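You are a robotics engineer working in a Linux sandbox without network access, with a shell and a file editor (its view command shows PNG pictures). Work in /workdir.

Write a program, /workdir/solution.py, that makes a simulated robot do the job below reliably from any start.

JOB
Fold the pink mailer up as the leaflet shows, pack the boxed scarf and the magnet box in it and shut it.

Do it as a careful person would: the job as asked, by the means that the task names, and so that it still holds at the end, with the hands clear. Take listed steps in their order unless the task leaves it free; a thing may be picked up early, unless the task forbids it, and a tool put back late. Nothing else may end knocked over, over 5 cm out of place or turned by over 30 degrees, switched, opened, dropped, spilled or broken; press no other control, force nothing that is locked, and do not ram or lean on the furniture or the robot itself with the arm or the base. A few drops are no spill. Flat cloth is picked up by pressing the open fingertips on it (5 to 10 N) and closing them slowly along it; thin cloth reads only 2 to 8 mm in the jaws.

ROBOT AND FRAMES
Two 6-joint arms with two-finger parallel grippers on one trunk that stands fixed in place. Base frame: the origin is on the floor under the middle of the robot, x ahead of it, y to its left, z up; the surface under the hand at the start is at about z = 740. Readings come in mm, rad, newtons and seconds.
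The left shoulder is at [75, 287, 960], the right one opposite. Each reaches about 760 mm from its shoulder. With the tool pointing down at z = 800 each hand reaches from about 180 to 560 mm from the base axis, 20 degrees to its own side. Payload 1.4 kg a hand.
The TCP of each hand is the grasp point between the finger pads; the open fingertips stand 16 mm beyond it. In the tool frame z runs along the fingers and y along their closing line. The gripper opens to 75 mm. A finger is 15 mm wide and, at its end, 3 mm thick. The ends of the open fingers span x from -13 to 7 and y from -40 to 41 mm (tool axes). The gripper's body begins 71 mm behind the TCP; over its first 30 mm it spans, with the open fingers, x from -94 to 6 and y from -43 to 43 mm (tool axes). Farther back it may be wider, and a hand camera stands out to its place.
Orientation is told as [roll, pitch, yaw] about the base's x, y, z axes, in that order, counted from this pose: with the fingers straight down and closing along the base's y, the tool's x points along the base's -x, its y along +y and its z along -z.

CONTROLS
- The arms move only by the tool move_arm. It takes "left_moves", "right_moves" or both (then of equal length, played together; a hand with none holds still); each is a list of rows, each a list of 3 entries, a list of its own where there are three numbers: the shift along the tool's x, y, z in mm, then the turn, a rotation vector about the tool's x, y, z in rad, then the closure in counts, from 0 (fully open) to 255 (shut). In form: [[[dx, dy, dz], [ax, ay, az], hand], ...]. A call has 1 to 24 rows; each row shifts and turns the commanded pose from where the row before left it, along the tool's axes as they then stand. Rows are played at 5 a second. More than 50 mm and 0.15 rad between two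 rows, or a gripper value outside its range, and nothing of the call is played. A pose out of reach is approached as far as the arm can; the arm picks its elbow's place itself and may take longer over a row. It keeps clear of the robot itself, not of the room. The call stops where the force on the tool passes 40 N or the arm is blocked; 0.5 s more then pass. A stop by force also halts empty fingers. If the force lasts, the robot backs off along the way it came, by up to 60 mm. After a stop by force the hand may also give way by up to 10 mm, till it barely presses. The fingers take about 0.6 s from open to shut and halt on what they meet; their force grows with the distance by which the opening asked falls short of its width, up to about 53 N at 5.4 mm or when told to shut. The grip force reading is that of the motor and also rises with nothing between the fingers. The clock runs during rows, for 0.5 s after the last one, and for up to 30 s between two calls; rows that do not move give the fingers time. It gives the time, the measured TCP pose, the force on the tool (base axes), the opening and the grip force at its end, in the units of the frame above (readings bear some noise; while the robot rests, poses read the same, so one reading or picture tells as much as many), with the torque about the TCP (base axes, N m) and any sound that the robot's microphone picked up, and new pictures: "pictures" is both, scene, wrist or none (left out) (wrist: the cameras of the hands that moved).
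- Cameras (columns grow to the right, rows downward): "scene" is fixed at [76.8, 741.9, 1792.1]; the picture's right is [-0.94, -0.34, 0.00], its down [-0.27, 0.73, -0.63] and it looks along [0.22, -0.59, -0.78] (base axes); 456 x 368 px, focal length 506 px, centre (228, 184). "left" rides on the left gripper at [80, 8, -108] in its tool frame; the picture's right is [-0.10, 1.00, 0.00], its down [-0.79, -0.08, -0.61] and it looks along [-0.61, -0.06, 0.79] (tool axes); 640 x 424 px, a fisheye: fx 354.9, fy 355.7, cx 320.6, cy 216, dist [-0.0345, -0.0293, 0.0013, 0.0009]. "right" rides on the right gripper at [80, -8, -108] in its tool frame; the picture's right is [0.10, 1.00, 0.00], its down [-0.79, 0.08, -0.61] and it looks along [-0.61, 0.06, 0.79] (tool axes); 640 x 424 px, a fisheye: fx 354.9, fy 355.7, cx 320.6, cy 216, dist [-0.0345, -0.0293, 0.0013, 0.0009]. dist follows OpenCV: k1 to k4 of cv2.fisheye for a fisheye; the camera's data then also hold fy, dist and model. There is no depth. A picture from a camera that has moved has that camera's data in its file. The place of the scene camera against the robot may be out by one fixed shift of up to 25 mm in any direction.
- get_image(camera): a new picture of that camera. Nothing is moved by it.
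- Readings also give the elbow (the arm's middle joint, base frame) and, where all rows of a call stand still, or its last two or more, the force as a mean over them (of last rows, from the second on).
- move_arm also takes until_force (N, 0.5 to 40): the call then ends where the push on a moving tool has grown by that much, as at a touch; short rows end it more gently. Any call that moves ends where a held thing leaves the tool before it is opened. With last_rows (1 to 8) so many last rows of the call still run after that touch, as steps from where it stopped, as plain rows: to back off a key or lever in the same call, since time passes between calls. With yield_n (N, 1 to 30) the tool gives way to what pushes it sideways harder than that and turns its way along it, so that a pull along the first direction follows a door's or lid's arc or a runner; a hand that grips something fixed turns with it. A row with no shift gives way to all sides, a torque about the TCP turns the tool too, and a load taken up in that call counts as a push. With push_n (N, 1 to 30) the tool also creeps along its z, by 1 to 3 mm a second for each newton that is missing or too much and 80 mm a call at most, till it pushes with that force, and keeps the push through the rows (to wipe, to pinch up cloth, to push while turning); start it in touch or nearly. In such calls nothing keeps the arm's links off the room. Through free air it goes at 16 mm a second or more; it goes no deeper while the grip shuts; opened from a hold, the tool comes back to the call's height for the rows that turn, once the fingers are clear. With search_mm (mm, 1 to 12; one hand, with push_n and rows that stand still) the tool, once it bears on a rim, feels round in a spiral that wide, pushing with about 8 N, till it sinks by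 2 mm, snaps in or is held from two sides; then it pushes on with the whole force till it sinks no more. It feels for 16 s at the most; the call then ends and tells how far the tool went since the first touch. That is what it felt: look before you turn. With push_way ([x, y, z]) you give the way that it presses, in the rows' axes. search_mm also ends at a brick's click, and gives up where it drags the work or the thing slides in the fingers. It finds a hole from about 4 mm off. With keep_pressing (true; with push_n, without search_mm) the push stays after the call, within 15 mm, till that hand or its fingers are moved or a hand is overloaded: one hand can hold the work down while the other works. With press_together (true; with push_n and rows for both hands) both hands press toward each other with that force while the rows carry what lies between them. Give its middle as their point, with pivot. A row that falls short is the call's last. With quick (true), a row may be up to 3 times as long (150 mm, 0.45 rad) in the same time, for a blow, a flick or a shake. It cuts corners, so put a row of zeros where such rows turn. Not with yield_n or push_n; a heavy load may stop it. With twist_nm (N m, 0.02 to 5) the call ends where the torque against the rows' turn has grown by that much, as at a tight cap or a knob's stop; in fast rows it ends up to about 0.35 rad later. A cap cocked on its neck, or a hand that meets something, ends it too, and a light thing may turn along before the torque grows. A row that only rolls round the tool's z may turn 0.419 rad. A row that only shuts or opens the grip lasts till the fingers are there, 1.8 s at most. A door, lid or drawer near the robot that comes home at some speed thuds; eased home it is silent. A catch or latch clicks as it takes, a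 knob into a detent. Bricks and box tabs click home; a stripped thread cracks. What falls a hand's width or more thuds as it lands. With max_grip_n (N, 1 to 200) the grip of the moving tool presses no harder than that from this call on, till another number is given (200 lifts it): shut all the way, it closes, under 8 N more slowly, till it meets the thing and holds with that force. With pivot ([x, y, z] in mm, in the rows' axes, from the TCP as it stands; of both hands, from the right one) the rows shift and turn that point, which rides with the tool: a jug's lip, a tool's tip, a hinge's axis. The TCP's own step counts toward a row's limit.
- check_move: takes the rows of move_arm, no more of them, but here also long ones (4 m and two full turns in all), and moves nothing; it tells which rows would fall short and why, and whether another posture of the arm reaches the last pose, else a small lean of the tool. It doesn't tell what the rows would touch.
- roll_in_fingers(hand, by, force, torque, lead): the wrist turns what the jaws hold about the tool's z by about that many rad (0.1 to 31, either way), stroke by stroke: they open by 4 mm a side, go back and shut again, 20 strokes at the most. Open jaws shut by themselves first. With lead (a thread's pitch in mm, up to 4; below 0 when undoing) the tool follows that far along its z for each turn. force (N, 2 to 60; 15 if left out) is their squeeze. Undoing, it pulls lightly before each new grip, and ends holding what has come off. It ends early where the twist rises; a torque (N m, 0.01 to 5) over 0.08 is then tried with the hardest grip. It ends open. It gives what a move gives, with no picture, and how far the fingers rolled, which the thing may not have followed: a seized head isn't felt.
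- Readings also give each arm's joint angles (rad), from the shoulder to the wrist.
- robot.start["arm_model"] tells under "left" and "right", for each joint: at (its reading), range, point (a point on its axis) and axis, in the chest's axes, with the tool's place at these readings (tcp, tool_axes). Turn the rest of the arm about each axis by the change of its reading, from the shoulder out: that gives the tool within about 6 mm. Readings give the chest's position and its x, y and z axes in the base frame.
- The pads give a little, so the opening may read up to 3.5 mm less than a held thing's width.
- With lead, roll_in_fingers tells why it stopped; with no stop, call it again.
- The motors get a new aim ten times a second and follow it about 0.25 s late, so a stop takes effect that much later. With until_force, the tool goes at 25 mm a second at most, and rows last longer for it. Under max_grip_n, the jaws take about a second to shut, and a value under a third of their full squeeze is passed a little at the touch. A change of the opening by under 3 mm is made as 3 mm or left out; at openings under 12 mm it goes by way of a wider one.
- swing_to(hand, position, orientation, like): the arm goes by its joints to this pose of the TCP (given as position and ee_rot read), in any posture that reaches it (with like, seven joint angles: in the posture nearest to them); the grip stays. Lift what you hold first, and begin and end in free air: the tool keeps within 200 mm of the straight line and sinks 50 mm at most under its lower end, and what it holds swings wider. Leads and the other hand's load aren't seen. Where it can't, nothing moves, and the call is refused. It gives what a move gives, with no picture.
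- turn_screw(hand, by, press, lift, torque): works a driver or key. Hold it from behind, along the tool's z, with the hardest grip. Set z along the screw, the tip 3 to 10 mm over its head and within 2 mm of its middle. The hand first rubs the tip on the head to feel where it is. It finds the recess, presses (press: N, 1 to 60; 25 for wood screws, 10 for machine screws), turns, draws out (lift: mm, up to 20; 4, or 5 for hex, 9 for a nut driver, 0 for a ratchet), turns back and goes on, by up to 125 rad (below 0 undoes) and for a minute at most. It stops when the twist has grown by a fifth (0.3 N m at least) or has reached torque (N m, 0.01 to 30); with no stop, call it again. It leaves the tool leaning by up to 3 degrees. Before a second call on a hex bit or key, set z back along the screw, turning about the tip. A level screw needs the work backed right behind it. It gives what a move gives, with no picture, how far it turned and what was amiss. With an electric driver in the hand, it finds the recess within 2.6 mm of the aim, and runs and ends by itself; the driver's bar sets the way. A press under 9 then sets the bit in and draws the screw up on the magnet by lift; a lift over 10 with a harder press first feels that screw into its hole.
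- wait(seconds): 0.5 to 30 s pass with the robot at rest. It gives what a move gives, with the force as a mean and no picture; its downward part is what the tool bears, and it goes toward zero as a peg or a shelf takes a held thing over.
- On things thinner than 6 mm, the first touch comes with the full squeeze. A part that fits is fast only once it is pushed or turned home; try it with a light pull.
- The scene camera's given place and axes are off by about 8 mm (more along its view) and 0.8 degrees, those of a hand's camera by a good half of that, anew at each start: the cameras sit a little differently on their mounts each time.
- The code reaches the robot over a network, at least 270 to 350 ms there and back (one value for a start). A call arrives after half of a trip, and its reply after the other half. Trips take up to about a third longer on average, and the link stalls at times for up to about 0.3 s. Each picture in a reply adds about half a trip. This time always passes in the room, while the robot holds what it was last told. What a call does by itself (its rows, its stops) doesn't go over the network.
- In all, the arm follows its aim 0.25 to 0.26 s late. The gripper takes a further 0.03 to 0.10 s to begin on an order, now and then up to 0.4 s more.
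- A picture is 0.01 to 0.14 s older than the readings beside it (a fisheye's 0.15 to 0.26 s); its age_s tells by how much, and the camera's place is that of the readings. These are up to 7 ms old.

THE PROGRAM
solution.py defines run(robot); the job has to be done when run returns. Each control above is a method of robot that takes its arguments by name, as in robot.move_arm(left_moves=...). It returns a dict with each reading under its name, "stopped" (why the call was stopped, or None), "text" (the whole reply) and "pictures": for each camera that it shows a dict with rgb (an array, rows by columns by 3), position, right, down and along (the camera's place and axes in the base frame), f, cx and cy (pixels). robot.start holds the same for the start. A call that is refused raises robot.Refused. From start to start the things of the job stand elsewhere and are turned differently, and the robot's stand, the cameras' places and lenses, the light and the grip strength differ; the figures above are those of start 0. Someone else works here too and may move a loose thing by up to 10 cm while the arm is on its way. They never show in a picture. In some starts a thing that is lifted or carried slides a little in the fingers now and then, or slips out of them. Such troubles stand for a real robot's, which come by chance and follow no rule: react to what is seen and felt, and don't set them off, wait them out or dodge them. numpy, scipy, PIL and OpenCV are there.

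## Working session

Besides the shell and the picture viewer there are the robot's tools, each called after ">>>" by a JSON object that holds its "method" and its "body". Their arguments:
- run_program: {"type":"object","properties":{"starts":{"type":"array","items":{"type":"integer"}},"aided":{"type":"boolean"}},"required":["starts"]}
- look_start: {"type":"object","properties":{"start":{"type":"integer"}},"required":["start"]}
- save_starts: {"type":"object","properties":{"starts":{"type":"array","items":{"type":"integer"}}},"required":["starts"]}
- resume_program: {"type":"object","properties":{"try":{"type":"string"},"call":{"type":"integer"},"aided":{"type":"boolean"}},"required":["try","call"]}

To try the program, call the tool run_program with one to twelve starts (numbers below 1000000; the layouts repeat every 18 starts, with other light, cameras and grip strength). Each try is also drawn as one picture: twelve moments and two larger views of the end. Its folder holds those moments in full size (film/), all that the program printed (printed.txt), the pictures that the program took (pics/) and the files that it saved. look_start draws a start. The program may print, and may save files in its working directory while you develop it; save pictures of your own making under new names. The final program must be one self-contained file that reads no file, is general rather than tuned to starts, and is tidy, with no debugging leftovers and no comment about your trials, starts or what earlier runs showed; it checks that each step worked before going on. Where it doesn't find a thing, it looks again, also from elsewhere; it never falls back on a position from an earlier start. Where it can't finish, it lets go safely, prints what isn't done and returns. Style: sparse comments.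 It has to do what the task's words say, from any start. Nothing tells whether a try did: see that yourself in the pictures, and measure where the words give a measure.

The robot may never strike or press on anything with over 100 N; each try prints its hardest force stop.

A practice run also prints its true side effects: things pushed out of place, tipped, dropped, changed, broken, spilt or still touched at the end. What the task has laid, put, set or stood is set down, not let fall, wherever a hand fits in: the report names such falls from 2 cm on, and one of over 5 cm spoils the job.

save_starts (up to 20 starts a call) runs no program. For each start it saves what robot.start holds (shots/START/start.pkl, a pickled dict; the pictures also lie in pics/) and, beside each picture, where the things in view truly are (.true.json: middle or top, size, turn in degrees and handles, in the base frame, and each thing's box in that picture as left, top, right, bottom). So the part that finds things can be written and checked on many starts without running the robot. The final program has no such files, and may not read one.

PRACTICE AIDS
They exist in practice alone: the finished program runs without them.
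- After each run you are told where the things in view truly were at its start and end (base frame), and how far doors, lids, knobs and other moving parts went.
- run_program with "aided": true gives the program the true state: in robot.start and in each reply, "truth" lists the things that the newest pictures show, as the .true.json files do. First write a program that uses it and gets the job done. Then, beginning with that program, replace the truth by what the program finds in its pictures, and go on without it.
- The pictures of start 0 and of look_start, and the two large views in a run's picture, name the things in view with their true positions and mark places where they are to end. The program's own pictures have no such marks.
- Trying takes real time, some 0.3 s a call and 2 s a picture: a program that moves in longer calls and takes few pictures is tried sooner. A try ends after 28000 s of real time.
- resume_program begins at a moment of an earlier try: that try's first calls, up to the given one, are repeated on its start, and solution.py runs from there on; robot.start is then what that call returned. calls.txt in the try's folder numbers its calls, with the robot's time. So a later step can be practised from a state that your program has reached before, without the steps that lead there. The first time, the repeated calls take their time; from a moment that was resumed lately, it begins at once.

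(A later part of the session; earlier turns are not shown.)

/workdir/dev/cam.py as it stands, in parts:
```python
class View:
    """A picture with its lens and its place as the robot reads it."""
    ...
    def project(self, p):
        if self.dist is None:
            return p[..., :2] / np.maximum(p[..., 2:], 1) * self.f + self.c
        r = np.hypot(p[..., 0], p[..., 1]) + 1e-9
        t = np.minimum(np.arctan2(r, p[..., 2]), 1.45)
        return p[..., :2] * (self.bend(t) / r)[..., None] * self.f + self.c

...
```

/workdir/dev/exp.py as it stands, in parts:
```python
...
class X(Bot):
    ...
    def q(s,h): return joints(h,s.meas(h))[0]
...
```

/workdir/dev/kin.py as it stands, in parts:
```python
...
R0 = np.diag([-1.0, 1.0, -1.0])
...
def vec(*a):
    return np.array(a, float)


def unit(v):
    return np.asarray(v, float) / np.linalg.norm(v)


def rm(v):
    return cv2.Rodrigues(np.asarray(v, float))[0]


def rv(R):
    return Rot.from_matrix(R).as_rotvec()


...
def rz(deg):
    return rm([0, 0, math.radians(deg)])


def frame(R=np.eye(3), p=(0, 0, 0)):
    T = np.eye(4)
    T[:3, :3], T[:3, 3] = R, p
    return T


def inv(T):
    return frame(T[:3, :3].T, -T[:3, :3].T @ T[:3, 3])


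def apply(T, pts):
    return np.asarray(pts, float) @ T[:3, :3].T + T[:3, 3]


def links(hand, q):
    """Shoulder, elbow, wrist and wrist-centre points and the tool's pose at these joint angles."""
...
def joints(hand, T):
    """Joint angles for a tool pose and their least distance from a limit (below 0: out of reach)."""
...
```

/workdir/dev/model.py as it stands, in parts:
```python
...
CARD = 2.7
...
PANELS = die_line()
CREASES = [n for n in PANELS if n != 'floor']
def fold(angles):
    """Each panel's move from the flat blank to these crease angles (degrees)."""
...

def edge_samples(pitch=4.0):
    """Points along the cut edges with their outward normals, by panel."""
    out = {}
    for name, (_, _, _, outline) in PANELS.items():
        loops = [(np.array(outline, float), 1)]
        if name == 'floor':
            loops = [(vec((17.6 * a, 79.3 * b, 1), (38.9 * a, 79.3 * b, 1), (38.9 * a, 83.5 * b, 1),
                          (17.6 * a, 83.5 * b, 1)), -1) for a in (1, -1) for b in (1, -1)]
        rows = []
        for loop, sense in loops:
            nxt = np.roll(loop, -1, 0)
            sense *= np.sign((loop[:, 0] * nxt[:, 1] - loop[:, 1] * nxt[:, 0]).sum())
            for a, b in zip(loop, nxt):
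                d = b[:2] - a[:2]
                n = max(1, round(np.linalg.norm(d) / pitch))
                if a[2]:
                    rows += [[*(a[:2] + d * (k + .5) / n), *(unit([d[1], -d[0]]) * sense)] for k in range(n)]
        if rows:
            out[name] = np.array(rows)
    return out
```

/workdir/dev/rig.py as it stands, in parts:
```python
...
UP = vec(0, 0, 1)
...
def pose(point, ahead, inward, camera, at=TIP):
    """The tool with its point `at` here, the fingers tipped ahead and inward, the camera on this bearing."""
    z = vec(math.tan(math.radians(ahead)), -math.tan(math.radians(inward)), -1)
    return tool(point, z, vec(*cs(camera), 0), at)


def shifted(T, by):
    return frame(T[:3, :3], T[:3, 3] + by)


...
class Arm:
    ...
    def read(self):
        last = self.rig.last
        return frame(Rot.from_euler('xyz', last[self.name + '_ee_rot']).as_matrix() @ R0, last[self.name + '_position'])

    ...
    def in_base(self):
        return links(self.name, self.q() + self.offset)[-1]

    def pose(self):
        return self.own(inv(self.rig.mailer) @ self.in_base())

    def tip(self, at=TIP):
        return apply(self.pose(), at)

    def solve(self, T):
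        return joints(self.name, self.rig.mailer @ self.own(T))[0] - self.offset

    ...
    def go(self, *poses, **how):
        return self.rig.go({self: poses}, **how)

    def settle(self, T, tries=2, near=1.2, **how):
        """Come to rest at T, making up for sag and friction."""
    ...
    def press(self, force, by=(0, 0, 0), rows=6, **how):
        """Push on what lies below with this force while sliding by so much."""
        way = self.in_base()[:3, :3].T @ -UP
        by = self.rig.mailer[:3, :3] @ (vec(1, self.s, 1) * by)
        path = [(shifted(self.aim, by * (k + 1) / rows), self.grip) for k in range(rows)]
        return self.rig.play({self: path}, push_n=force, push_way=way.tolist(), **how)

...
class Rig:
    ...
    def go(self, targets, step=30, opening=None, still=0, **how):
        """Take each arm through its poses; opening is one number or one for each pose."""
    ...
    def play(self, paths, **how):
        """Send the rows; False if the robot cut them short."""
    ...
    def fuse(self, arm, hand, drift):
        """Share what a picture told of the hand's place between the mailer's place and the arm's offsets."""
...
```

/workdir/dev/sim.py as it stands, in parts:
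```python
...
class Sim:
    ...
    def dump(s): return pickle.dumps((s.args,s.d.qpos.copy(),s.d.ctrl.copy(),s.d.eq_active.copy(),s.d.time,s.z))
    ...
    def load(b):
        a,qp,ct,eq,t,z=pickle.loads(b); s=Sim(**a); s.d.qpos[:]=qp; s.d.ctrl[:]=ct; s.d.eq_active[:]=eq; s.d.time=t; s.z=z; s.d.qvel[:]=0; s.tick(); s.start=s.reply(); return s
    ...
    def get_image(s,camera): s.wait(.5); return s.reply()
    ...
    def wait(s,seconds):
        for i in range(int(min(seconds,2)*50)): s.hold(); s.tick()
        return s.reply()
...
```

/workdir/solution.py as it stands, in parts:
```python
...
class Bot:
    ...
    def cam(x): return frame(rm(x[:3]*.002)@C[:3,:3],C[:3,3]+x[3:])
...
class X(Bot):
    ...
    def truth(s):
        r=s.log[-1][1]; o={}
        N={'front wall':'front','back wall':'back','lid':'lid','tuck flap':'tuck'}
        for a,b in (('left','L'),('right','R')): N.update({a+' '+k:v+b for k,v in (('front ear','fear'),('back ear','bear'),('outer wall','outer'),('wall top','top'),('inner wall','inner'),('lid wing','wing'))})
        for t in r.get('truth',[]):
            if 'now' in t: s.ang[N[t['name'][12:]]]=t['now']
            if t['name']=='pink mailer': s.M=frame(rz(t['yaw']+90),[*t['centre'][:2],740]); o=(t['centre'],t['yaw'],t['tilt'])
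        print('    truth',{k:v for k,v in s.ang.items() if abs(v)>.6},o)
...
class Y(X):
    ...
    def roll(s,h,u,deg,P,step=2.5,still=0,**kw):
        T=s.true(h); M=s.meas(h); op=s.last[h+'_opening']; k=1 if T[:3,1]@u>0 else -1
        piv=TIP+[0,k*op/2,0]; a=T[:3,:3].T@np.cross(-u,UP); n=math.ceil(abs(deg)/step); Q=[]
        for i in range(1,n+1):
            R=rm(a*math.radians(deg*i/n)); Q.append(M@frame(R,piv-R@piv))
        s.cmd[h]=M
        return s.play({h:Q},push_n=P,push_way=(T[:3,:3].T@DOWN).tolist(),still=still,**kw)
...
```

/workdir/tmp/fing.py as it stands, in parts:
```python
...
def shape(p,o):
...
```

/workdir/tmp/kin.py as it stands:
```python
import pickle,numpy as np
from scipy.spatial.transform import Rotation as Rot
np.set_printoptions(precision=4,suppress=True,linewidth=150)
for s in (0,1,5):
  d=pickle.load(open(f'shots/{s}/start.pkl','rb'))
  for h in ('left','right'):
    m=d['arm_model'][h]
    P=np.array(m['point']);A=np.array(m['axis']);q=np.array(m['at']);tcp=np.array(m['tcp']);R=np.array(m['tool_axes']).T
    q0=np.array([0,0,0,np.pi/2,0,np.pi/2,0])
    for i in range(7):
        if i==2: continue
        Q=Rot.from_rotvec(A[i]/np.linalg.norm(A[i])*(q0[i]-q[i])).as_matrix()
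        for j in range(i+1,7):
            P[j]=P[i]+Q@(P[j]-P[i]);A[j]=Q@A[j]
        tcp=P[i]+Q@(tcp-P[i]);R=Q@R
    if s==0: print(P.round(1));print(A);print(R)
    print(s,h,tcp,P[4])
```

```bash
cd /workdir && python - <<'EOF'
s=open('dev/model.py').read()
s=s[:s.index('def edge_samples')].rstrip()+'\n'
open('dev/old/model0.py','w').write(open('dev/model.py').read())
open('dev/model.py','w').write(s)
EOF
cat > dev/eye.py <<'EOF'


NAMES = list(PANELS)
SLOTS = [vec((17.6 * a, 79.3 * b, 1), (38.9 * a, 79.3 * b, 1), (38.9 * a, 83.5 * b, 1), (17.6 * a, 83.5 * b, 1))
         for a in (1, -1) for b in (1, -1)]


def rim_samples(pitch=4.5):
    """Rows of panel, x, y, outward normal, and the panel across a crease (-1 at a cut edge, -2 at a slot)."""
    rows = []
    loops = [(name, vec(*PANELS[name][3]), 1) for name in NAMES] + [('floor', slot, -1) for slot in SLOTS]
    for name, loop, sense in loops:
        ends = np.roll(loop, -1, 0)
        turn = sense * np.sign((loop[:, 0] * ends[:, 1] - loop[:, 1] * ends[:, 0]).sum())
        near = [n for n in NAMES if name == PANELS[n][0] or n == PANELS[name][0]]
        for a, b in zip(loop, ends):
            d = b[:2] - a[:2]
            out, count = unit([d[1], -d[0]]) * turn, max(1, round(np.linalg.norm(d) / pitch))
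            for k in range(count):
                p = a[:2] + d * (k + .5) / count
                across = [NAMES.index(n) for n in near if not a[2] and
                          cv2.pointPolygonTest(np.float32(PANELS[n][3])[:, :2].copy(), tuple(p + out), False) > 0]
                rows.append([NAMES.index(name), *p, *out, across[0] if across else -1 if sense > 0 else -2])
    return np.array(rows)


def half_planes():
    out = np.tile(vec(0, 0, -1), (len(NAMES), 12, 1))
    for k, name in enumerate(NAMES):
        hull = cv2.convexHull(np.float32(PANELS[name][3])[:, :2].copy())[:, 0].astype(float)
        for i, (a, b) in enumerate(zip(hull, np.roll(hull, -1, 0))):
            n = unit([b[1] - a[1], a[0] - b[0]])
            out[k, i] = *n, -n @ a
    return out


def lineage(name):
    return [] if name == 'floor' else [name] + lineage(PANELS[name][0])


RIM, BOUNDS = rim_samples(), half_planes()
OWNER, ACROSS = RIM[:, 0].astype(int), RIM[:, 5].astype(int)
MOVES = np.array([[c in lineage(n) for c in CREASES] for n in NAMES])


def crossings(eye, points, F):
    """For each panel, how far beyond each point (mm) the sight line meets it; nan where it misses."""
    e = np.einsum('kji,kj->ki', F[:, :3, :3], eye - F[:, :3, 3]) - [0, 0, CARD / 2]
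    far = np.linalg.norm(points - eye, axis=1)
    d = ((points - eye) / far[:, None]) @ F[:, :3, :3]
    t = -e[:, None, 2] / (d[..., 2] + 1e-9)
    at = e[:, None, :2] + d[..., :2] * t[..., None]
    inside = (at @ BOUNDS[:, :, :2].transpose(0, 2, 1) + BOUNDS[:, None, :, 2]).max(-1) < 0
    return np.where(inside & (t > 0), t - far, np.nan)


def strip(img, at, normal, steps):
    P = (at[:, None] + normal[:, None] * steps[:, None]).astype('float32')
    return cv2.remap(img, P[..., 0], P[..., 1], cv2.INTER_LINEAR)


class Sight:
    """Fits the camera's place and the crease angles to the mailer's edges in one picture."""

    def __init__(self, view):
        self.view = view
        rgb = cv2.GaussianBlur(view.rgb.astype('float32'), (0, 0), .7)
        dark = cv2.morphologyEx((view.rgb.max(-1) < 80).astype('uint8'), cv2.MORPH_OPEN, np.ones((7, 7)))
        dark = cv2.dilate(dark, np.ones((7, 7)))
        dark[:3], dark[-3:], dark[:, :3], dark[:, -3:] = 1, 1, 1, 1
        self.layers = np.dstack([rgb[..., 0] - rgb[..., 1], rgb[..., 1], 1 - dark]).astype('float32')

    def outline(self, camera, angles):
        """The rim samples that should show as edges, their places and what lies behind them."""
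        F = np.array(list(fold(dict(zip(CREASES, angles))).values()))
        eye, R = camera[:3, 3], F[OWNER, :3, :3]
        height = np.einsum('ki,ki->k', F[:, :3, 2], eye - F[:, :3, 3]) - CARD / 2
        local = np.c_[RIM[:, 1:3], CARD * (height[OWNER] > 0)]
        P = np.einsum('nij,nj->ni', R, local) + F[OWNER, :3, 3]
        out = np.einsum('nij,nj->ni', R[:, :, :2], RIM[:, 3:5])
        along = np.cross(out, R[:, :, 2])
        ray = P - eye
        far = np.linalg.norm(ray, axis=1)
        side = np.cross(along, ray)
        side *= (np.sign((side * out).sum(1)) / np.linalg.norm(side, axis=1))[:, None]
        keep = (ACROSS < 0) | (height[OWNER] * height[ACROSS] < 0)
        keep &= (abs(height[OWNER]) > .1 * far) & (ray @ camera[:3, 2] > .3 * far)
        i = np.flatnonzero(keep)
        inner = crossings(eye, P[i] - .8 * out[i], F)
        inner[OWNER[i], np.arange(len(i))] = np.nan
        i = i[~(inner < 1).any(0)]
        beyond = crossings(eye, P[i] + 2.5 * side[i], F)
        clear = ~(beyond < -3).any(0)
        bare = np.isnan(beyond).all(0) | (ACROSS[i] == -2)
        faced = (ACROSS[i] == -1) & ((ray[i] * out[i]).sum(1) < -.35 * far[i])
        i, bare, faced = i[clear], bare[clear], faced[clear]
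        return i, local[i], along[i], side[i], bare | faced

    def place(self, camera, angles, i, local):
        F = np.array(list(fold(dict(zip(CREASES, angles))).values()))
        P = np.einsum('nij,nj->ni', F[OWNER[i], :3, :3], local) + F[OWNER[i], :3, 3]
        return F, P, self.view.project(apply(inv(camera), P))

    def match(self, camera, angles, reach):
        i, local, along, side, pink = self.outline(camera, angles)
        _, P, at = self.place(camera, angles, i, local)
        t, s = (self.view.project(apply(inv(camera), P + d)) - at for d in (along, side))
        n = np.c_[-t[:, 1], t[:, 0]] / (np.linalg.norm(t, axis=1)[:, None] + 1e-9)
        n *= np.sign((n * s).sum(1))[:, None]
        steps = np.arange(-reach - 1, reach + 1.01, .5)
        g = strip(self.layers, at, n, steps)
        drop = g[:, :-4] - g[:, 4:]
        edge = np.where(pink[:, None], drop[..., 0] / 14, np.hypot(drop[..., 0], drop[..., 1]) / 9)
        edge *= (g[:, 2:-2, 2] > .9) & (g[:, :-4, 0] > 12)
        k = np.clip((np.sqrt(np.maximum(edge, 0)) * (1 - .4 * (steps[2:-2] / reach) ** 2)).argmax(1), 1, edge.shape[1] - 2)
        lo, mid, hi = (edge[np.arange(len(i)), k + d] for d in (-1, 0, 1))
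        off = steps[2:-2][k] + .5 * np.clip((hi - lo) / (2 * (2 * mid - hi - lo) + 1e-6), -.5, .5)
        shown = g[:, len(steps) // 2, 2] > .9
        return i, local, n, at + n * off[:, None], off, (mid > 1) * np.where(pink, 1, .5), shown * np.where(pink, 1, .5)

    def fit(self, camera, angles, loose, spread, reaches):
        """loose: how far the fingertip may be out (mm); spread: the same for each angle (degrees)."""
        first, guess = camera, angles
        sigma = np.r_[[loose * .004] * 3, [loose] * 3, spread]
        for reach in reaches:
            i, local, n, found, _, weight, _ = self.match(camera, angles, reach)
            for _ in range(3):
                F, P, at = self.place(camera, angles, i, local)
                r = ((at - found) * n).sum(1)
                grad = np.stack([((self.view.project(apply(inv(camera), P + d)) - at) * n).sum(1)
                                 for d in np.eye(3) * .1], 1) * 10
                axes = np.array([F[k + 1, :3, :3] @ [*PANELS[c][2], 0] for k, c in enumerate(CREASES)])
                hinges = np.array([apply(F[k + 1], [*PANELS[c][1], CARD / 2]) for k, c in enumerate(CREASES)])
                bend = np.cross(P, grad) @ axes.T - grad @ np.cross(axes, hinges).T
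                J = np.c_[-np.cross(P - camera[:3, 3], grad), -grad, np.radians(bend) * MOVES[OWNER[i]]]
                w = weight / (1 + (r / (reach / 5)) ** 2) / (reach / 2) ** 2
                error = np.r_[rv(camera[:3, :3] @ first[:3, :3].T), camera[:3, 3] - first[:3, 3], angles - guess]
                H = J.T @ (J * w[:, None]) + np.diag(sigma ** -2)
                x = np.linalg.solve(H, -J.T @ (r * w) - error / sigma ** 2)
                camera, angles = frame(rm(x[:3]) @ camera[:3, :3], camera[:3, 3] + x[3:6]), angles + x[6:]
        i, _, _, _, off, weight, shown = self.match(camera, angles, 3)
        hits = weight * (abs(off) < 1.3)
        return dict(camera=camera, angles=angles, doubt=np.sqrt(np.diag(np.linalg.inv(H)))[6:],
                    hits=np.bincount(OWNER[i], hits, len(NAMES)), shown=np.bincount(OWNER[i], shown, len(NAMES)))


def nominal_lens(s):
    along = unit([-.6088, -.0596 * s, .7911])
    right = unit([-.0975 * s, .9952, 0])
    right = unit(right - along * (right @ along))
    return frame(np.c_[right, np.cross(along, right), along], [80, 7.8 * s + 1, -107.5])


def finger_outline(opening):
    corners = vec((9.1, 21.6, -58), (9.1, 21.4, -52), (9.1, 6, -15.2), (9.1, 1.44, 10.75), (9.1, -.9, 10.75),
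                  (-2.9, -.9, 10.75), (-32.8, .15, -25))
    rows = []
    for s in (1, -1):
        V = (corners + [0, opening / 2, 0]) * [1, s, 1]
        for a, b, n in zip(V, V[1:], (3, 14, 10, 1, 4, 14) if opening > 30 else (3, 14, 10, 1)):
            rows += [np.r_[a + (b - a) * (k + 1) / (n + 1), unit(b - a) * s] for k in range(n)]
    return np.array(rows)


def find_lens(s, shots):
    """The camera's place on the gripper, from the fingers' outline in (picture, opening) pairs."""
    base = nominal_lens(s)

    def lens(x):
        return frame(rm(x[:3] * .002) @ base[:3, :3], base[:3, 3] + x[3:])

    def shown(view, rows, x):
        at = view.project(apply(inv(lens(x)), rows[:, :3]))
        t = view.project(apply(inv(lens(x)), rows[:, :3] + rows[:, 3:])) - at
        n = np.c_[-t[:, 1], t[:, 0]] / np.linalg.norm(t, axis=1)[:, None]
        return at + n * .55, n

    def misfit(x, matches):
        return np.concatenate([((shown(view, rows, x)[0] - found) * n).sum(1) * good
                               for view, rows, found, n, good in matches] + [x * .25])

    x = np.zeros(6)
    for reach in (26, 14, 8, 5, 3):
        matches, steps = [], np.arange(-reach, reach + .01, .25)
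        for view, opening in shots:
            rows = finger_outline(opening)
            at, n = shown(view, rows, x)
            g = strip(cv2.GaussianBlur(view.rgb.astype('float32'), (0, 0), .7), at, n, steps)
            rise = g[:, 6:] - g[:, :-6]
            edge = np.linalg.norm(rise, axis=-1) * (rise.sum(-1) > 0)
            matches.append((view, rows, at + n * steps[3:-3][edge.argmax(1)][:, None], n, edge.max(1) > 20))
        x = least_squares(misfit, x, loss='soft_l1', f_scale=reach / 8, args=(matches,)).x
    return lens(x)
EOF
cat > dev/dev.py <<'EOF'


# ---- development only: truth, logs, resume, replica
import pickle, sys, glob, traceback, os
np.set_printoptions(precision=1, suppress=True, linewidth=170)
TN = {'front wall': 'front', 'back wall': 'back', 'lid': 'lid', 'tuck flap': 'tuck'}
for _a, _b in (('left', 'L'), ('right', 'R')):
    TN.update({_a + ' ' + k: v + _b for k, v in (('front ear', 'fear'), ('back ear', 'bear'), ('outer wall', 'outer'), ('wall top', 'top'), ('inner wall', 'inner'), ('lid wing', 'wing'))})
IDS = {(385, 270): 0, (508, 365): 1, (441, 331): 2, (455, 356): 3, (388, 288): 4, (502, 302): 5, (438, 378): 6, (431, 229): 7, (367, 272): 8, (460, 415): 9, (496, 217): 10, (449, 257): 11, (518, 343): 12, (505, 341): 13, (527, 293): 14, (498, 335): 15, (524, 275): 16, (457, 341): 17}
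def start_id(robot):
    for t in robot.start.get('truth', []):
        if t['name'] == 'boxed scarf': return IDS.get((int(t['centre'][0]), int(t['centre'][1])))
def brief(a): return ' '.join(f'{k}{v:.0f}' for k, v in a.items() if abs(v) > 1.5)
def overlay(view, camera, angles, k=2):
    im = cv2.resize(view.rgb[..., ::-1], None, fx=k, fy=k, interpolation=cv2.INTER_CUBIC); S = Sight(view)
    i, local, _, _, pink = S.outline(camera, angles); at = S.place(camera, angles, i, local)[2]
    for p, c in zip((at + .5) * k - .5, pink): cv2.circle(im, (int(p[0] * 16), int(p[1] * 16)), 20, (255, 0, 0) if c else (0, 120, 255), -1, cv2.LINE_AA, 4)
    return im
class Tap:
    def __init__(s, robot): s.r = robot; s.start = robot.start; s.n = 0; s.Refused = robot.Refused; s.truth = {}; s.things = {}; s.eat(robot.start)
    def eat(s, r):
        if 'sim' in r: s.truth = dict(r['sim']['ang']); s.sim = r['sim']
        for t in r.get('truth', []):
            if 'now' in t: s.truth[TN[t['name'][12:]]] = t['now']
            else: s.things[t['name']] = t
    def __getattr__(s, name):
        f = getattr(s.r, name)
        if not callable(f): return f
        def call(**kw):
            r = f(**kw); s.n += 1; s.eat(r)
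            for l in r['text'].split('\n'):
                if l and not l.startswith(('clock', 'left_', 'right_', 'chest', 'left joints', 'right joints', 'stops so far')) and name != 'get_image': print('   !', s.n, l[:200])
            return r
        return call
class Dev(Job):
    AIDED = True
    def __init__(s, robot):
        s.replica = 'sim' in robot.start
        super().__init__(Tap(robot)); s.shots = []; s.states = []; s.id = start_id(robot); s.done = None; s.rng = np.random.default_rng(1)
        if not s.replica and robot.start['clock'] > 0:
            for f in sorted(glob.glob('/workdir/runs/*/states.pkl'))[::-1]:
                hit = [z for z in pickle.load(open(f, 'rb')) if abs(z['clock'] - robot.start['clock']) < .11 and np.allclose(z['pos'], robot.start['left_position'] + robot.start['right_position'], atol=.6)]
                if hit: s.restore(hit[-1]); print('resumed', f, s.done); break
            else: raise SystemExit('no state')
    def state(s, name):
        return dict(done=name, n=s.robot.n, id=s.id, truth=dict(s.robot.truth), things=s.robot.things, clock=s.last['clock'], pos=s.last['left_position'] + s.last['right_position'],
                    rig=pickle.dumps({k: v for k, v in s.__dict__.items() if k in s.KEEP}), arms=pickle.dumps([{k: v for k, v in a.__dict__.items() if k != 'rig'} for a in s.arms]))
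    KEEP = ('mailer', 'angles', 'heard', 'home', 'items')
    def restore(s, z):
        s.__dict__.update(pickle.loads(z['rig'])); s.done, s.robot.n, s.id = z['done'], z['n'], z['id']; s.robot.truth = {**z['truth'], **s.robot.truth}; s.robot.things = {**z['things'], **s.robot.things}
        for a, d in zip(s.arms, pickle.loads(z['arms'])): a.__dict__.update(d)
    def mark(s, name):
        s.last = s.robot.wait(seconds=.5); z = s.state(name); print(f'=== {name} call {s.robot.n} t {s.last["clock"]:.0f}', brief(s.robot.truth))
        if s.replica:
            z['sim'] = s.robot.r.dump(); print('   hits', {k: round(v, 1) for k, v in s.robot.r.hits.items()}); s.robot.r.hits.clear(); z['frame'] = len(s.robot.r.film or []); print('   frame', z['frame'])
        s.states.append(z)
    def save(s):
        if not s.replica: pickle.dump(s.states, open('states.pkl', 'wb')); pickle.dump(s.shots, open('shots.pkl', 'wb'))
    def true_mailer(s):
        if s.replica: M = s.robot.sim['M']; return frame(rz(math.degrees(math.atan2(M[1, 0], M[0, 0]))), [*M[:2, 3], 740])
        t = s.robot.things['pink mailer']; return frame(rz(t['yaw'] + 90), [*t['centre'][:2], 740])
    def where(s):
        if s.replica: M = s.robot.sim['M']; return f'M {M[:2,3].round()} {math.degrees(math.atan2(M[1,0],M[0,0])):.0f} tilt {math.degrees(math.acos(min(1,M[2,2]))):.0f}'
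        t = s.robot.things.get('pink mailer'); return f"M {t['centre'][:2]} {t['yaw']+90:.0f} tilt {t['tilt']}" if t else ''
    def note(s, arm, text='', pic=True):
        if pic and not s.replica:
            r = s.robot.get_image(camera=arm.name); s.shots.append(dict(n=s.robot.n, arm=arm.name, pic=r['pictures'][arm.name], camera=inv(s.mailer) @ arm.in_base() @ arm.lens, lens=arm.lens, truth=dict(s.robot.truth), note=text, things=dict(s.robot.things)))
        print(f' {s.robot.n} {arm.name[0]} {text} tip', arm.tip(), 'o', arm.opening, 'F', s.last[arm.name + '_contact_force'], brief(s.robot.truth), s.where())
    def survey(s):
        if not s.AIDED: return super().survey()
        s.mailer = s.true_mailer(); s.home = s.mailer.copy()
        if s.replica:
            s.go({a: [pose((-30, 110, 110), 10, 15, 180)] for a in s.arms}, still=1)
            for a in s.arms: s.look(a)
        else: s.calibrate()
    def look(s, arm, *a, **kw):
        before = arm.tip()
        if s.replica:
            s.last = s.robot.wait(seconds=.5); sim = s.robot.sim; s.angles.update(sim['ang'])
            U = inv(s.true_mailer()) @ sim['hand'][arm.name] @ frame(rm(s.rng.normal(size=3) * .003), s.rng.normal(size=3) * .5); s.fuse(arm, U, kw.get('drift', 3)); r = None
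        else:
            pic = s.robot.get_image(camera=arm.name)['pictures'][arm.name]; z = dict(n=s.robot.n, arm=arm.name, pic=pic, camera=inv(s.mailer) @ arm.in_base() @ arm.lens, lens=arm.lens, truth=dict(s.robot.truth), prior=dict(s.angles), args=(a, kw), things=dict(s.robot.things))
            s.shots.append(z)
            if s.AIDED:
                s.angles.update(s.robot.truth); A = vec(*s.angles.values()); loose = 5 if arm.seen else 15
                r = Sight(View(pic)).fit(z['camera'], A, loose, np.full(16, .5), (30, 20, 12, 8, 5, 3, 3) if arm.seen else (50, 40, 30, 20, 12, 8, 5, 3, 3))
                if r['hits'].sum() > 25: s.fuse(arm, r['camera'] @ inv(arm.lens), kw.get('drift', 3))
            else: r = s.see(arm, View(pic), *a, **kw)
            z['fit'] = r
        print(f' {s.robot.n} {arm.name[0]} look', f"{r['hits'].sum():.0f}/{r['shown'].sum():.0f}" if r else '', 'tip', arm.tip(), 'moved', arm.tip() - before, brief(s.robot.truth), s.where())
        return r
def harness(robot, body, cls=Dev):
    keep = sys.stdout; sys.stdout = open('out.txt', 'w', buffering=1); job = None
    try: job = cls(robot); body(job)
    except BaseException: traceback.print_exc(file=sys.stdout, limit=-4); print(traceback.format_exc()[-300:], file=keep)
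    finally:
        if job: job.save()
        sys.stdout.close(); sys.stdout = keep
EOF
cat > dev/job.py <<'EOF'


class Job(Rig):
    def calibrate(self):
        over = pose((-30, 110, 110), 10, 15, 180)
        shots = {arm: [] for arm in self.arms}
        for opening in (75, 0):
            self.go({arm: [over] for arm in self.arms}, opening=opening, still=4)
            for arm in self.arms:
                shots[arm].append((View(self.robot.get_image(camera=arm.name)['pictures'][arm.name]), arm.opening))
        for arm in self.arms:
            arm.lens = find_lens(arm.s, shots[arm])
            self.look(arm)

    def park(self, *arms):
        self.go({arm: [pose((-70, 230, 170), 10, 10, 150)] for arm in arms})

    def hold(self, arm, x, y, ahead, inward, camera, force=20, opening=0):
        def at(z):
            return pose((x, y, z), ahead, inward, camera)
        arm.go(at(100), at(20), opening=opening, still=2)
        self.look(arm)
        arm.settle(at(9), tries=1, near=2)
        arm.press(force, rows=8, keep_pressing=True)
EOF
cat > mk.sh <<'EOF'
cd /workdir/dev; cat kin.py cam.py model.py eye.py rig.py job.py dev.py $1.py > ../solution.py
EOF
cat > dev/rep.py <<'EOF'
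# exec this to run the program's parts in the replica
exec(open('/workdir/dev/sim.py').read())
_N=NAMES
for _f in ('eye','rig','job','dev'): exec(compile(open(f'/workdir/dev/{_f}.py').read(),_f,'exec'))
def use(f): exec(compile(open(f'/workdir/dev/{f}.py').read(),f,'exec'),globals())
def fresh(**kw):
    s=Sim(**kw); return Dev(s)
def resumed(z):
    j=Dev(Sim.load(z['sim'])); j.restore(z); return j
def preset(j,**a):
    s=j.robot.r
    for n,v in a.items():
        k=CREASES.index(n); s.d.qpos[s.ca[k]]=math.radians(v); s.z['rest'][k]=v; s.z['mx'][k]=10+v/.58
    s.wait(.5)
EOF
cat > dev/x1.py <<'EOF'

def trial(j, w, name, lean, fwd, pre, opening=50, P=4, y0=50, rise=(1, 2, 3, 5, 8, 11, 14), back=False):
    at = vec(7 if lean > 0 else -2, opening / 2 + (-2 if back else 0) * -1 * -1, 14.5) * [1, -1, 1]
    if back: at = vec(7, 2, 14.5)
    S = lambda d, h: pose((-114.3 - d, y0, h), fwd, lean, 90, at)
    w.go(S(8, 25), opening=0 if back else opening); w.settle(S(6, 10), tries=0); j.look(w)
    w.settle(S(4, 4), tries=1); w.press(P, rows=4); j.look(w); T = w.pose()
    p0 = w.tip(at); base = w.aim
    w.press(P, by=(pre, 0, 0), rows=5); F = j.last[w.name + '_contact_force']; j.look(w); p1 = w.tip(at); z = w.pose()[:3, 2]
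    base = shifted(base, j.mailer[:3, 0] * pre); base[2, 3] = w.read()[2, 3]
    j.play({w: [(shifted(base, UP * h), w.grip) for h in rise + rise[-1:]]}); j.note(w, 'lifted')
    print('RESULT', name, 'land', p0 + [114.3, 0, 0], 'pre', p1 + [114.3, 0, 0], 'fwd %.1f' % math.degrees(math.atan2(z[0], -z[2])), F, 'front %.1f' % j.robot.truth['front'])
    w.sag[:] = 0; w.go(S(10, 22))
    if j.robot.r.__class__.__name__ != 'Sim': j.note(w, 'free')
def body(j):
    j.survey(); w, h = j.left, j.right; j.park(w)
    j.hold(h, 45, 15, 0, 20, 90, force=22)
    w.go(pose((-100, 60, 70), 5, 10, 90))
    for name, a, kw in (('base', (8, 5, 20), {}), ('fwd12', (8, 12, 20), {}), ('fwd0', (8, 0, 20), {}), ('lean20', (20, 5, 20), {}), ('pre32', (8, 8, 32), {}), ('pre12', (8, 5, 12), {}), ('lean0', (1, 5, 20), {}),
                        ('fwd20', (8, 20, 20), {}), ('back10', (8, 10, 20), dict(back=True)), ('back25', (8, 25, 20), dict(back=True)), ('P1', (8, 8, 20), dict(P=1))):
        trial(j, w, name, *a, **kw)
        if j.robot.truth['front'] > 2.2:
            w.go(pose((-110, 50, 40), 5, 8, 90), pose((-95, 50, 30), 5, 8, 90), pose((-100, 50, 6), 5, 8, 90), opening=0); w.press(8, rows=8); w.rise(30); j.note(w, 'flattened')
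    j.mark('end')
def run(robot): harness(robot, body)
EOF
cat > tmp/t.py <<'EOF'
exec(open('/workdir/dev/rep.py').read()); use('x1')
j=fresh(mp=.9); body(j)
EOF
time python tmp/t.py 2>&1 | grep -v look | cut -c1-200
```

```text
 20 l lifted tip [-83.1  49.6   8.3] o 50.4 F [-9.7, 2.6, -4.8] front6 M [437.  23.] -2 tilt 0
RESULT base land [-4.6 48.9 -0.1] pre [ 0.3 49.5  0.7] fwd 1.8 [-15.1, 4.4, 7.2] front 5.6
 31 l lifted tip [-53.5  39.4  20.4] o 50.0 F [-2.0, 0.8, -5.0]  M [437.  23.] -1 tilt 0
RESULT fwd12 land [ 5.5 49.7  3.3] pre [ 7.  49.3  3.4] fwd 9.7 [-13.3, 5.8, 8.5] front -0.2
 42 l lifted tip [-52.   40.2  14.2] o 50.0 F [-2.3, 1.0, -4.5]  M [438.  23.] -1 tilt 0
RESULT fwd0 land [ 4.1 47.1  3.1] pre [ 8.5 47.2  4.6] fwd -1.7 [-14.2, 4.2, 7.4] front -0.2
 53 l lifted tip [-51.8  40.   18. ] o 50.0 F [-2.3, 0.1, -5.1]  M [438.  23.] -1 tilt 0
RESULT lean20 land [ 6.3 51.7  3.4] pre [ 8.3 50.8  2.8] fwd 2.8 [-12.9, 6.1, 8.3] front 0.0
 64 l lifted tip [-39.   39.2  19.3] o 50.0 F [-2.0, 0.9, -4.6]  M [439.  24.] -1 tilt 0
RESULT pre32 land [ 4.  46.3  2.5] pre [13.7 47.4  3.6] fwd 5.5 [-13.0, 4.3, 8.3] front 0.0
 75 l lifted tip [-67.5  42.2  15.3] o 50.0 F [-2.3, 0.7, -4.8]  M [439.  24.] -1 tilt 0
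RESULT pre12 land [ 2.8 49.4  2.5] pre [ 5.1 49.4  3.5] fwd 4.2 [-11.5, 5.4, 8.0] front -0.2
 86 l lifted tip [-82.5  52.3   7.3] o 50.5 F [-12.3, 3.8, -4.4] front5 M [444.  25.] -3 tilt 0
RESULT lean0 land [-1.  51.   0.6] pre [ 0.1 51.6  1.4] fwd 1.6 [-16.1, 5.0, 7.5] front 4.6
 97 l lifted tip [-57.   40.9  25.2] o 50.0 F [-1.8, 0.6, -5.1]  M [445.  26.] -3 tilt 0
RESULT fwd20 land [ 5.5 47.4  2.5] pre [ 7.2 48.   3.5] fwd 18.4 [-13.6, 5.0, 8.9] front -0.2
 108 l lifted tip [-110.8   48.6    5.1] o 0 F [-11.5, 2.8, -5.1] front4 M [447.  27.] -5 tilt 0
RESULT back10 land [-1.5 49.3  0.6] pre [ 1.3 48.4 -0. ] fwd 7.3 [-13.8, 5.2, 8.5] front 4.2
 119 l lifted tip [-81.7  38.8  22.9] o 0 F [-1.0, 1.7, -6.0]  M [451.  27.] -6 tilt 0
RESULT back25 land [ 1.9 47.3  3. ] pre [ 3.  46.5  3.9] fwd 22.0 [-12.1, 0.1, 0.2] front -0.1
 130 l lifted tip [-65.8  41.4  17.9] o 50.0 F [-2.3, 0.6, -4.8]  M [451.  27.] -6 tilt 0
RESULT P1 land [ 0.3 48.9  2.7] pre [15.8 45.6  3.6] fwd 7.7 [-7.5, 4.4, 4.7] front -0.2
=== end call 132 t 141 
   hits {'r_finger_0:floor': np.float64(29.2), 'l_finger_0:table': np.float64(15.7), 'l_finger_0:front': np.float64(28.1)}
   frame 384
real	1m4.953s
user	1m4.291s
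sys	0m0.116s
```

```bash
cd /workdir && cat > tmp/t.py <<'EOF'
exec(open('/workdir/dev/rep.py').read()); use('x1')
j=fresh(mp=.9)
j.survey(); w, h = j.left, j.right; j.park(w)
j.hold(h, 45, 15, 0, 20, 90, force=22)
w.go(pose((-100, 60, 70), 5, 10, 90))
g=j.go
def go(*a,**k):
    r=g(*a,**k); print('     go',w.tip(),np.degrees(w.sag),np.degrees(w.offset),np.degrees(joints('left',w.aim)[0]-w.q())); return r
j.go=go
trial(j,w,'a',8,12,20)
EOF
time python tmp/t.py 2>&1 | cut -c1-200
```

```text
 2 l look  tip [-41.3 106.2  95.2] moved [-10.9  -4.7 -16.7]  M [431.  20.] -0 tilt 0
 3 r look  tip [-19.2 103.  136.8] moved [13.  -9.3 26.5]  M [431.  20.] -0 tilt 0
 6 r look  tip [45.5 16.8 23.9] moved [ 0.3 -0.1  1.3]  M [431.  20.] -0 tilt 0
     go [-98.5  45.3  32.4] [0. 0. 0. 0. 0. 0.] [ 0.5  2.1  1.3 -1.  -2.  -0.9] [ 0.1  0.2  0.2 -0.5  0.5  0.5]
     go [-97.1  44.7  17.3] [0. 0. 0. 0. 0. 0.] [ 0.5  2.1  1.3 -1.  -2.  -0.9] [-0.1  0.2  0.2 -0.5  0.5  0.3]
 13 l look  tip [-96.3  44.3  17.3] moved [ 0.8 -0.4  0. ]  M [431.  20.] 0 tilt 0
     go [-95.7  46.   10.8] [0. 0. 0. 0. 0. 0.] [ 0.5  2.1  1.3 -1.2 -1.8 -0.9] [-0.1  0.2  0.  -0.5  0.2 -0. ]
     go [-94.4  45.4   9.8] [-0.1  0.2  0.  -0.5  0.2 -0. ] [ 0.5  2.1  1.3 -1.2 -1.8 -0.9] [-0.1  0.3  0.  -0.5  0.5 -0. ]
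 17 l look  tip [-94.2  44.6   6. ] moved [-0.7 -0.3  0.3]  M [431.  20.] 0 tilt 0
 19 l look  tip [-89.2  46.4   4.3] moved [-0.3  0.9 -0.3]  M [432.  21.] -0 tilt 0
 20 l lifted tip [-81.6  51.8  10.3] o 50.4 F [-9.4, 3.0, -5.3] front5 M [437.  23.] -2 tilt 0
RESULT a land [-4.2 48.5  0.1] pre [ 0.4 49.9  0. ] fwd 8.5 [-13.2, 4.7, 7.4] front 5.0
     go [-87.2  46.2  27.5] [0. 0. 0. 0. 0. 0.] [ 0.4  2.1  1.3 -0.9 -2.2 -0.7] [ 0.4 -0.7  0.2  2.  -1.9  2.4]
real	0m9.653s
user	0m9.499s
sys	0m0.128s
```

```bash
cd /workdir && cat > tmp/t2.py <<'EOF'
import pickle,glob
exec(open('/workdir/dev/kin.py').read())
np.set_printoptions(precision=1,suppress=True,linewidth=170)
def jacob(h,q):
    T=links(h,q)[-1]; J=np.zeros((6,6))
    for i in range(6):
        U=links(h,q+np.eye(6)[i]*1e-5)[-1]; J[:3,i]=(U[:3,3]-T[:3,3])/1e-2; D=U[:3,:3]@T[:3,:3].T; J[3:,i]=vec(D[2,1],D[0,2],D[1,0])/1e-5
    return J
KP=vec(300,300,300,28,18,12)
for f in ('012_start3','012_start1','011_start15'):
    L=pickle.load(open(f'/workdir/runs/{f}/log.pkl','rb')); print(f)
    last=None
    for n,(cmd,r) in enumerate(L[:34]):
        for h in ('left',):
            if r[h+'_position']==last: continue
            last=r[h+'_position']
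            M=frame(Rot.from_euler('xyz',r[h+'_ee_rot']).as_matrix()@R0,r[h+'_position']); q=joints(h,M)[0]
            w=np.r_[r[h+'_contact_force'],r[h+'_wrist_torque']]
            A=links(h,q-jacob(h,q).T@w/KP)[-1]
            print(n+1,'meas-cmd',M[:3,3]-cmd[h][:3,3],'est-cmd',A[:3,3]-cmd[h][:3,3],np.degrees(rv(A[:3,:3]@cmd[h][:3,:3].T)),w[:3])
EOF
python tmp/t2.py
```

```text
012_start3
1 meas-cmd [-3.6  2.9  0.1] est-cmd [ 9.3 -2.9  4.2] [-0.8 -2.6 -0.1] [-5.   2.2 -0.6]
2 meas-cmd [-0.7  0.8  0.4] est-cmd [ 2.2 -0.1  1.1] [ 0.2 -0.8 -0. ] [-1.1  0.3  0. ]
3 meas-cmd [ 3.3 -4.1 -1.1] est-cmd [-0.1 -1.8  0.1] [-0.1 -0.   0.3] [ 1.1 -0.9 -2.6]
4 meas-cmd [ 0.6 -1.7 -0.2] est-cmd [-3.6  1.3  0.8] [ 0.5  0.8 -0.2] [ 1.6 -1.2 -1.6]
5 meas-cmd [ 0.7 -1.7 -0.1] est-cmd [-2.8  1.1  1.1] [0.4 0.6 0. ] [ 1.2 -1.1 -2.4]
7 meas-cmd [ 0.8 -1.7  0. ] est-cmd [-3.3  1.9  0.8] [ 0.6  0.8 -0.1] [ 1.5 -1.6 -1.4]
8 meas-cmd [ 0.8 -1.7  0.1] est-cmd [-1.2 -0.9  0.6] [-0.1  0.2  0.2] [ 0.7  0.  -1. ]
10 meas-cmd [-3.1  4.4  2.3] est-cmd [-3.6  4.   1.6] [ 0.8  1.  -0.8] [0.3 0.2 1.7]
11 meas-cmd [-0.3  2.1  2.1] est-cmd [-3.3  1.6  1.1] [ 0.1  0.7 -0.2] [0.9 0.7 2.2]
13 meas-cmd [-0.3  0.9  2.3] est-cmd [-1.4  1.5  0.8] [ 0.5  0.  -0.4] [0.2 0.3 3.3]
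14 meas-cmd [-0.8  1.6  2. ] est-cmd [10.8 -2.3  3.4] [-0.2 -2.4  0.5] [-4.1  1.6  2.4]
15 meas-cmd [-0.8  1.9  0.6] est-cmd [ 9.2 -2.5 -0.2] [-0.5 -1.9  0.5] [-4.5  1.9  8.3]
17 meas-cmd [-1.7 12.3 -2. ] est-cmd [ 8.3 -2.3 -0. ] [-0.5 -1.8  0.5] [-3.5  6.2  6.1]
18 meas-cmd [-2.3 12.5 -6.9] est-cmd [-4.7  0.6 -2.7] [ 0.   1.3 -0.2] [ 1.9  4.6 -4.7]
20 meas-cmd [-3.  14.7 -5.8] est-cmd [-3.8  1.8 -3. ] [ 0.5  0.9 -0.1] [ 1.   5.  -0.2]
22 meas-cmd [-0.2 -0.2 -3.6] est-cmd [-13.7   3.5  -4.4] [ 0.5  3.3 -0.1] [ 5.3 -2.  -2.4]
24 meas-cmd [ 2.4  0.9 -6.8] est-cmd [  8.    5.9 -11.6] [ 3.3 -1.7  1.1] [-3.  -2.1  3. ]
25 meas-cmd [ 1.2 -0.2 -3.4] est-cmd [ 1.1  1.6 -7. ] [ 0.9 -1.  -0.1] [-0.1  0.9  3.3]
26 meas-cmd [ 1.  -1.7 -4.7] est-cmd [-1.4 -7.7  4.5] [-3.6  0.9  0.5] [ 1.   1.4 -5.4]
28 meas-cmd [-1.6 -1.6 -1.5] est-cmd [-4.4 -2.2 -1.8] [-1.   0.4 -0.2] [1.3 1.1 0.5]
29 meas-cmd [ 1.8 -1.  -3.2] est-cmd [ 0.5 -5.8  0.8] [-2.1  0.3  0.1] [ 0.8  1.5 -3.7]
31 meas-cmd [-0.1 -1.8 -3.1] est-cmd [ 5.9  1.5 -6.5] [ 1.5 -1.9  0.6] [-2.8 -1.1  2.6]
33 meas-cmd [ 0.6 -1.4 -3.4] est-cmd [-1.6 -5.1 -0.3] [-1.8  0.4 -0.1] [ 1.1  0.7 -3.5]
012_start1
1 meas-cmd [-2.7  5.2 -0.5] est-cmd [10.3 -1.8  4. ] [-0.8 -2.2 -0.2] [-4.9  2.7 -0.7]
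2 meas-cmd [-0.2  3.4 -0.8] est-cmd [11.3  0.9  1.5] [ 0.1 -2.5  0.3] [-4.4  1.   0.5]
3 meas-cmd [ 3.8 -2.9 -0.6] est-cmd [ 6.4 -0.6 -0.1] [-0.  -0.8  0.3] [-1.4 -1.  -1.8]
4 meas-cmd [ 4.  -2.8  0. ] est-cmd [ 2.2 -1.4  0.5] [-0.2  0.3  0. ] [ 0.5 -0.5 -1. ]
5 meas-cmd [ 4.  -2.8  0.1] est-cmd [ 2.4 -1.8  0.1] [-0.2  0.3  0.2] [ 0.3 -0.1  0. ]
8 meas-cmd [ 4.  -2.8  0.2] est-cmd [ 2.8 -1.9  0.6] [-0.3  0.1  0.3] [ 0.3 -0.2 -0.9]
10 meas-cmd [-2.7  5.6  1.2] est-cmd [-5.7  7.8 -0.8] [1.4 1.4 1.6] [ 0.7 -0.7  2.8]
11 meas-cmd [0.1 0.1 0.5] est-cmd [-0.6 -2.2 -0.1] [-0.   0.2  0.2] [0.  1.2 2.7]
13 meas-cmd [-1.   1.1  1.1] est-cmd [-0.4  1.8  0.1] [ 0.7 -0.2  0.3] [-0.7 -0.1  3. ]
14 meas-cmd [-3.1  1.9 -0.7] est-cmd [11.8 -4.1  2.8] [-0.5 -3.3 -0.6] [-5.9  2.4  4.3]
15 meas-cmd [-2.9  2.  -0.7] est-cmd [ 8.5 -2.7  2.1] [-0.5 -2.2 -0.2] [-4.2  1.8  2.5]
17 meas-cmd [-11.4   0.4  -1.2] est-cmd [ 8.  -4.4  2.4] [-0.5 -2.  -0.9] [-6.5  1.8  3.8]
18 meas-cmd [ 2.4 -3.3 -2.6] est-cmd [ 7.4 -5.3  0.4] [-1.1 -1.4 -0.3] [-0.9  0.1 -3.7]
20 meas-cmd [ 1.6 -2.5 -2.7] est-cmd [ 5.1 -5.  -0.1] [-1.  -1.3 -0.4] [-0.8  0.4 -2.9]
22 meas-cmd [ 0.  -1.1 -2.2] est-cmd [-11.1   0.9  -3.8] [-0.3  2.9 -0.2] [ 4.9 -0.7 -2.4]
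24 meas-cmd [ 0.3 -2.4  0.8] est-cmd [ 3.3 -5.7  1.8] [-1.2 -0.5 -1.2] [-0.8  1.7  1. ]
25 meas-cmd [ 1.3 -3.4  0.6] est-cmd [-0.2 -0.2 -1.5] [ 0.3 -0.  -0.5] [-0.1 -0.7  3.4]
27 meas-cmd [ 0.1 -2.7  1.5] est-cmd [ 8.8 -4.6  3.1] [-0.6 -2.  -1. ] [-3.4  0.8  2.5]
28 meas-cmd [ 0.7 -1.5  1.6] est-cmd [1.1 0.8 0.3] [ 0.1 -0.3 -0.4] [-0.7 -0.4  3.1]
29 meas-cmd [ 0.3 -1.3  0.4] est-cmd [ 0.4  0.7 -1.5] [-0.   0.  -0.4] [-0.7  0.   5. ]
31 meas-cmd [-18.7   2.4  -2. ] est-cmd [ 8.8 -2.9  3.6] [-0.5 -2.6 -0.5] [-9.8  1.7  3.5]
32 meas-cmd [ 0.  -1.1 -2.6] est-cmd [ 4.1 -0.4 -0.5] [ 0.1 -1.6  0.3] [-0.9 -0.7 -3.1]
34 meas-cmd [ 1.9 -1.3 -0.8] est-cmd [12.  -4.   2.7] [-0.7 -3.4 -0.4] [-3.6  0.8 -0.6]
011_start15
1 meas-cmd [-4.8  3.6 -0.2] est-cmd [-3.5  5.2 -1.6] [1.7 0.6 0.7] [-0.4 -0.4  2.1]
2 meas-cmd [-1.1  1.1 -0.7] est-cmd [-0.   0.4 -1. ] [ 0.3 -0.2  0.1] [-0.4  0.4  1.2]
3 meas-cmd [ 3.3 -4.7 -2. ] est-cmd [ 3.2 -3.6 -1.2] [-0.6 -1.   0.4] [-0.3 -0.3 -2.1]
4 meas-cmd [-0.3 -2.1 -0.8] est-cmd [-0.8 -2.7 -0.2] [-0.4 -0.1  0.3] [ 0.   0.7 -1.4]
5 meas-cmd [-0.2 -2.1 -0.7] est-cmd [-2.2 -0.   0.1] [ 0.3  0.2 -0. ] [ 0.6 -0.7 -1.7]
7 meas-cmd [-0.1 -2.1 -0.6] est-cmd [-3.3 -0.4  0.2] [0.2 0.5 0.1] [ 1.1 -0.5 -1.4]
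8 meas-cmd [ 0.  -2.1 -0.5] est-cmd [-0.6 -1.5  0.3] [-0.1 -0.1  0.3] [ 0.   0.  -1.9]
10 meas-cmd [ 0.  -2.1 -0.4] est-cmd [-3.6 -1.   0.1] [0.1 0.6 0.2] [ 1.4 -0.2 -0.7]
11 meas-cmd [ 0.  -2.1 -0.3] est-cmd [-2.7 -0.9  0.2] [0.1 0.3 0.3] [ 0.8 -0.2 -0.8]
12 meas-cmd [ 0.  -2.  -0.3] est-cmd [-2.3 -0.3  0.5] [0.2 0.2 0.1] [ 0.6 -0.5 -1.8]
14 meas-cmd [ 0.1 -2.1 -0.2] est-cmd [-2.4 -1.2  0.1] [-0.   0.3  0.1] [ 1.  -0.3 -0.4]
17 meas-cmd [-4.8  2.2  0.6] est-cmd [-5.5  1.3 -0. ] [ 0.2  1.9 -1. ] [0.4 0.8 1.9]
18 meas-cmd [-0.9  1.   1.2] est-cmd [0.1 2.9 0.2] [ 0.4  0.2 -0.2] [-0.5 -0.3  2.5]
20 meas-cmd [-2.   0.7  0.4] est-cmd [ 4.2 -5.1  2.5] [-1.4 -0.9  0.3] [-2.   2.6  1.4]
21 meas-cmd [-0.   0.3  1.4] est-cmd [11.2 -5.8  5.1] [-1.4 -2.1  0.7] [-4.1  2.4  1. ]
22 meas-cmd [-1.5  1.  -2.3] est-cmd [ 2.6 -1.5 -4.2] [-0.2 -0.2  0.2] [-3.5  1.9 11. ]
24 meas-cmd [-1.1 11.7 -1.9] est-cmd [ 9.9 -4.3  1.4] [-1.1 -2.3  0.2] [-4.6  6.4  7.2]
25 meas-cmd [-0.7 11.  -6.3] est-cmd [-0.7 -0.3 -3. ] [-0.4  0.  -0.6] [ 1.2  4.6 -3.4]
27 meas-cmd [ -6.2  40.2 -13.2] est-cmd [0.4 2.5 0.2] [ 0.6 -0.6  0.1] [  3.6  15.  -16.8]
29 meas-cmd [-0.1  1.1 -3.1] est-cmd [-10.2   6.9  -5.5] [1.7 2.  0.1] [ 4.2 -2.8 -1.7]
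31 meas-cmd [-1.3  0.7 -2. ] est-cmd [-12.8   7.1  -5. ] [ 1.9  2.3 -0.5] [ 4.7 -2.9 -1.5]
32 meas-cmd [ 1.  -0.2  0.4] est-cmd [-1.3  1.  -1.2] [ 0.4 -0.2 -0.2] [ 0.3 -0.1  2.8]
34 meas-cmd [ 1.9  1.  -0. ] est-cmd [ 0.4  0.1 -1.1] [-0.1 -0.5  0.2] [0.2 0.9 3.2]
```

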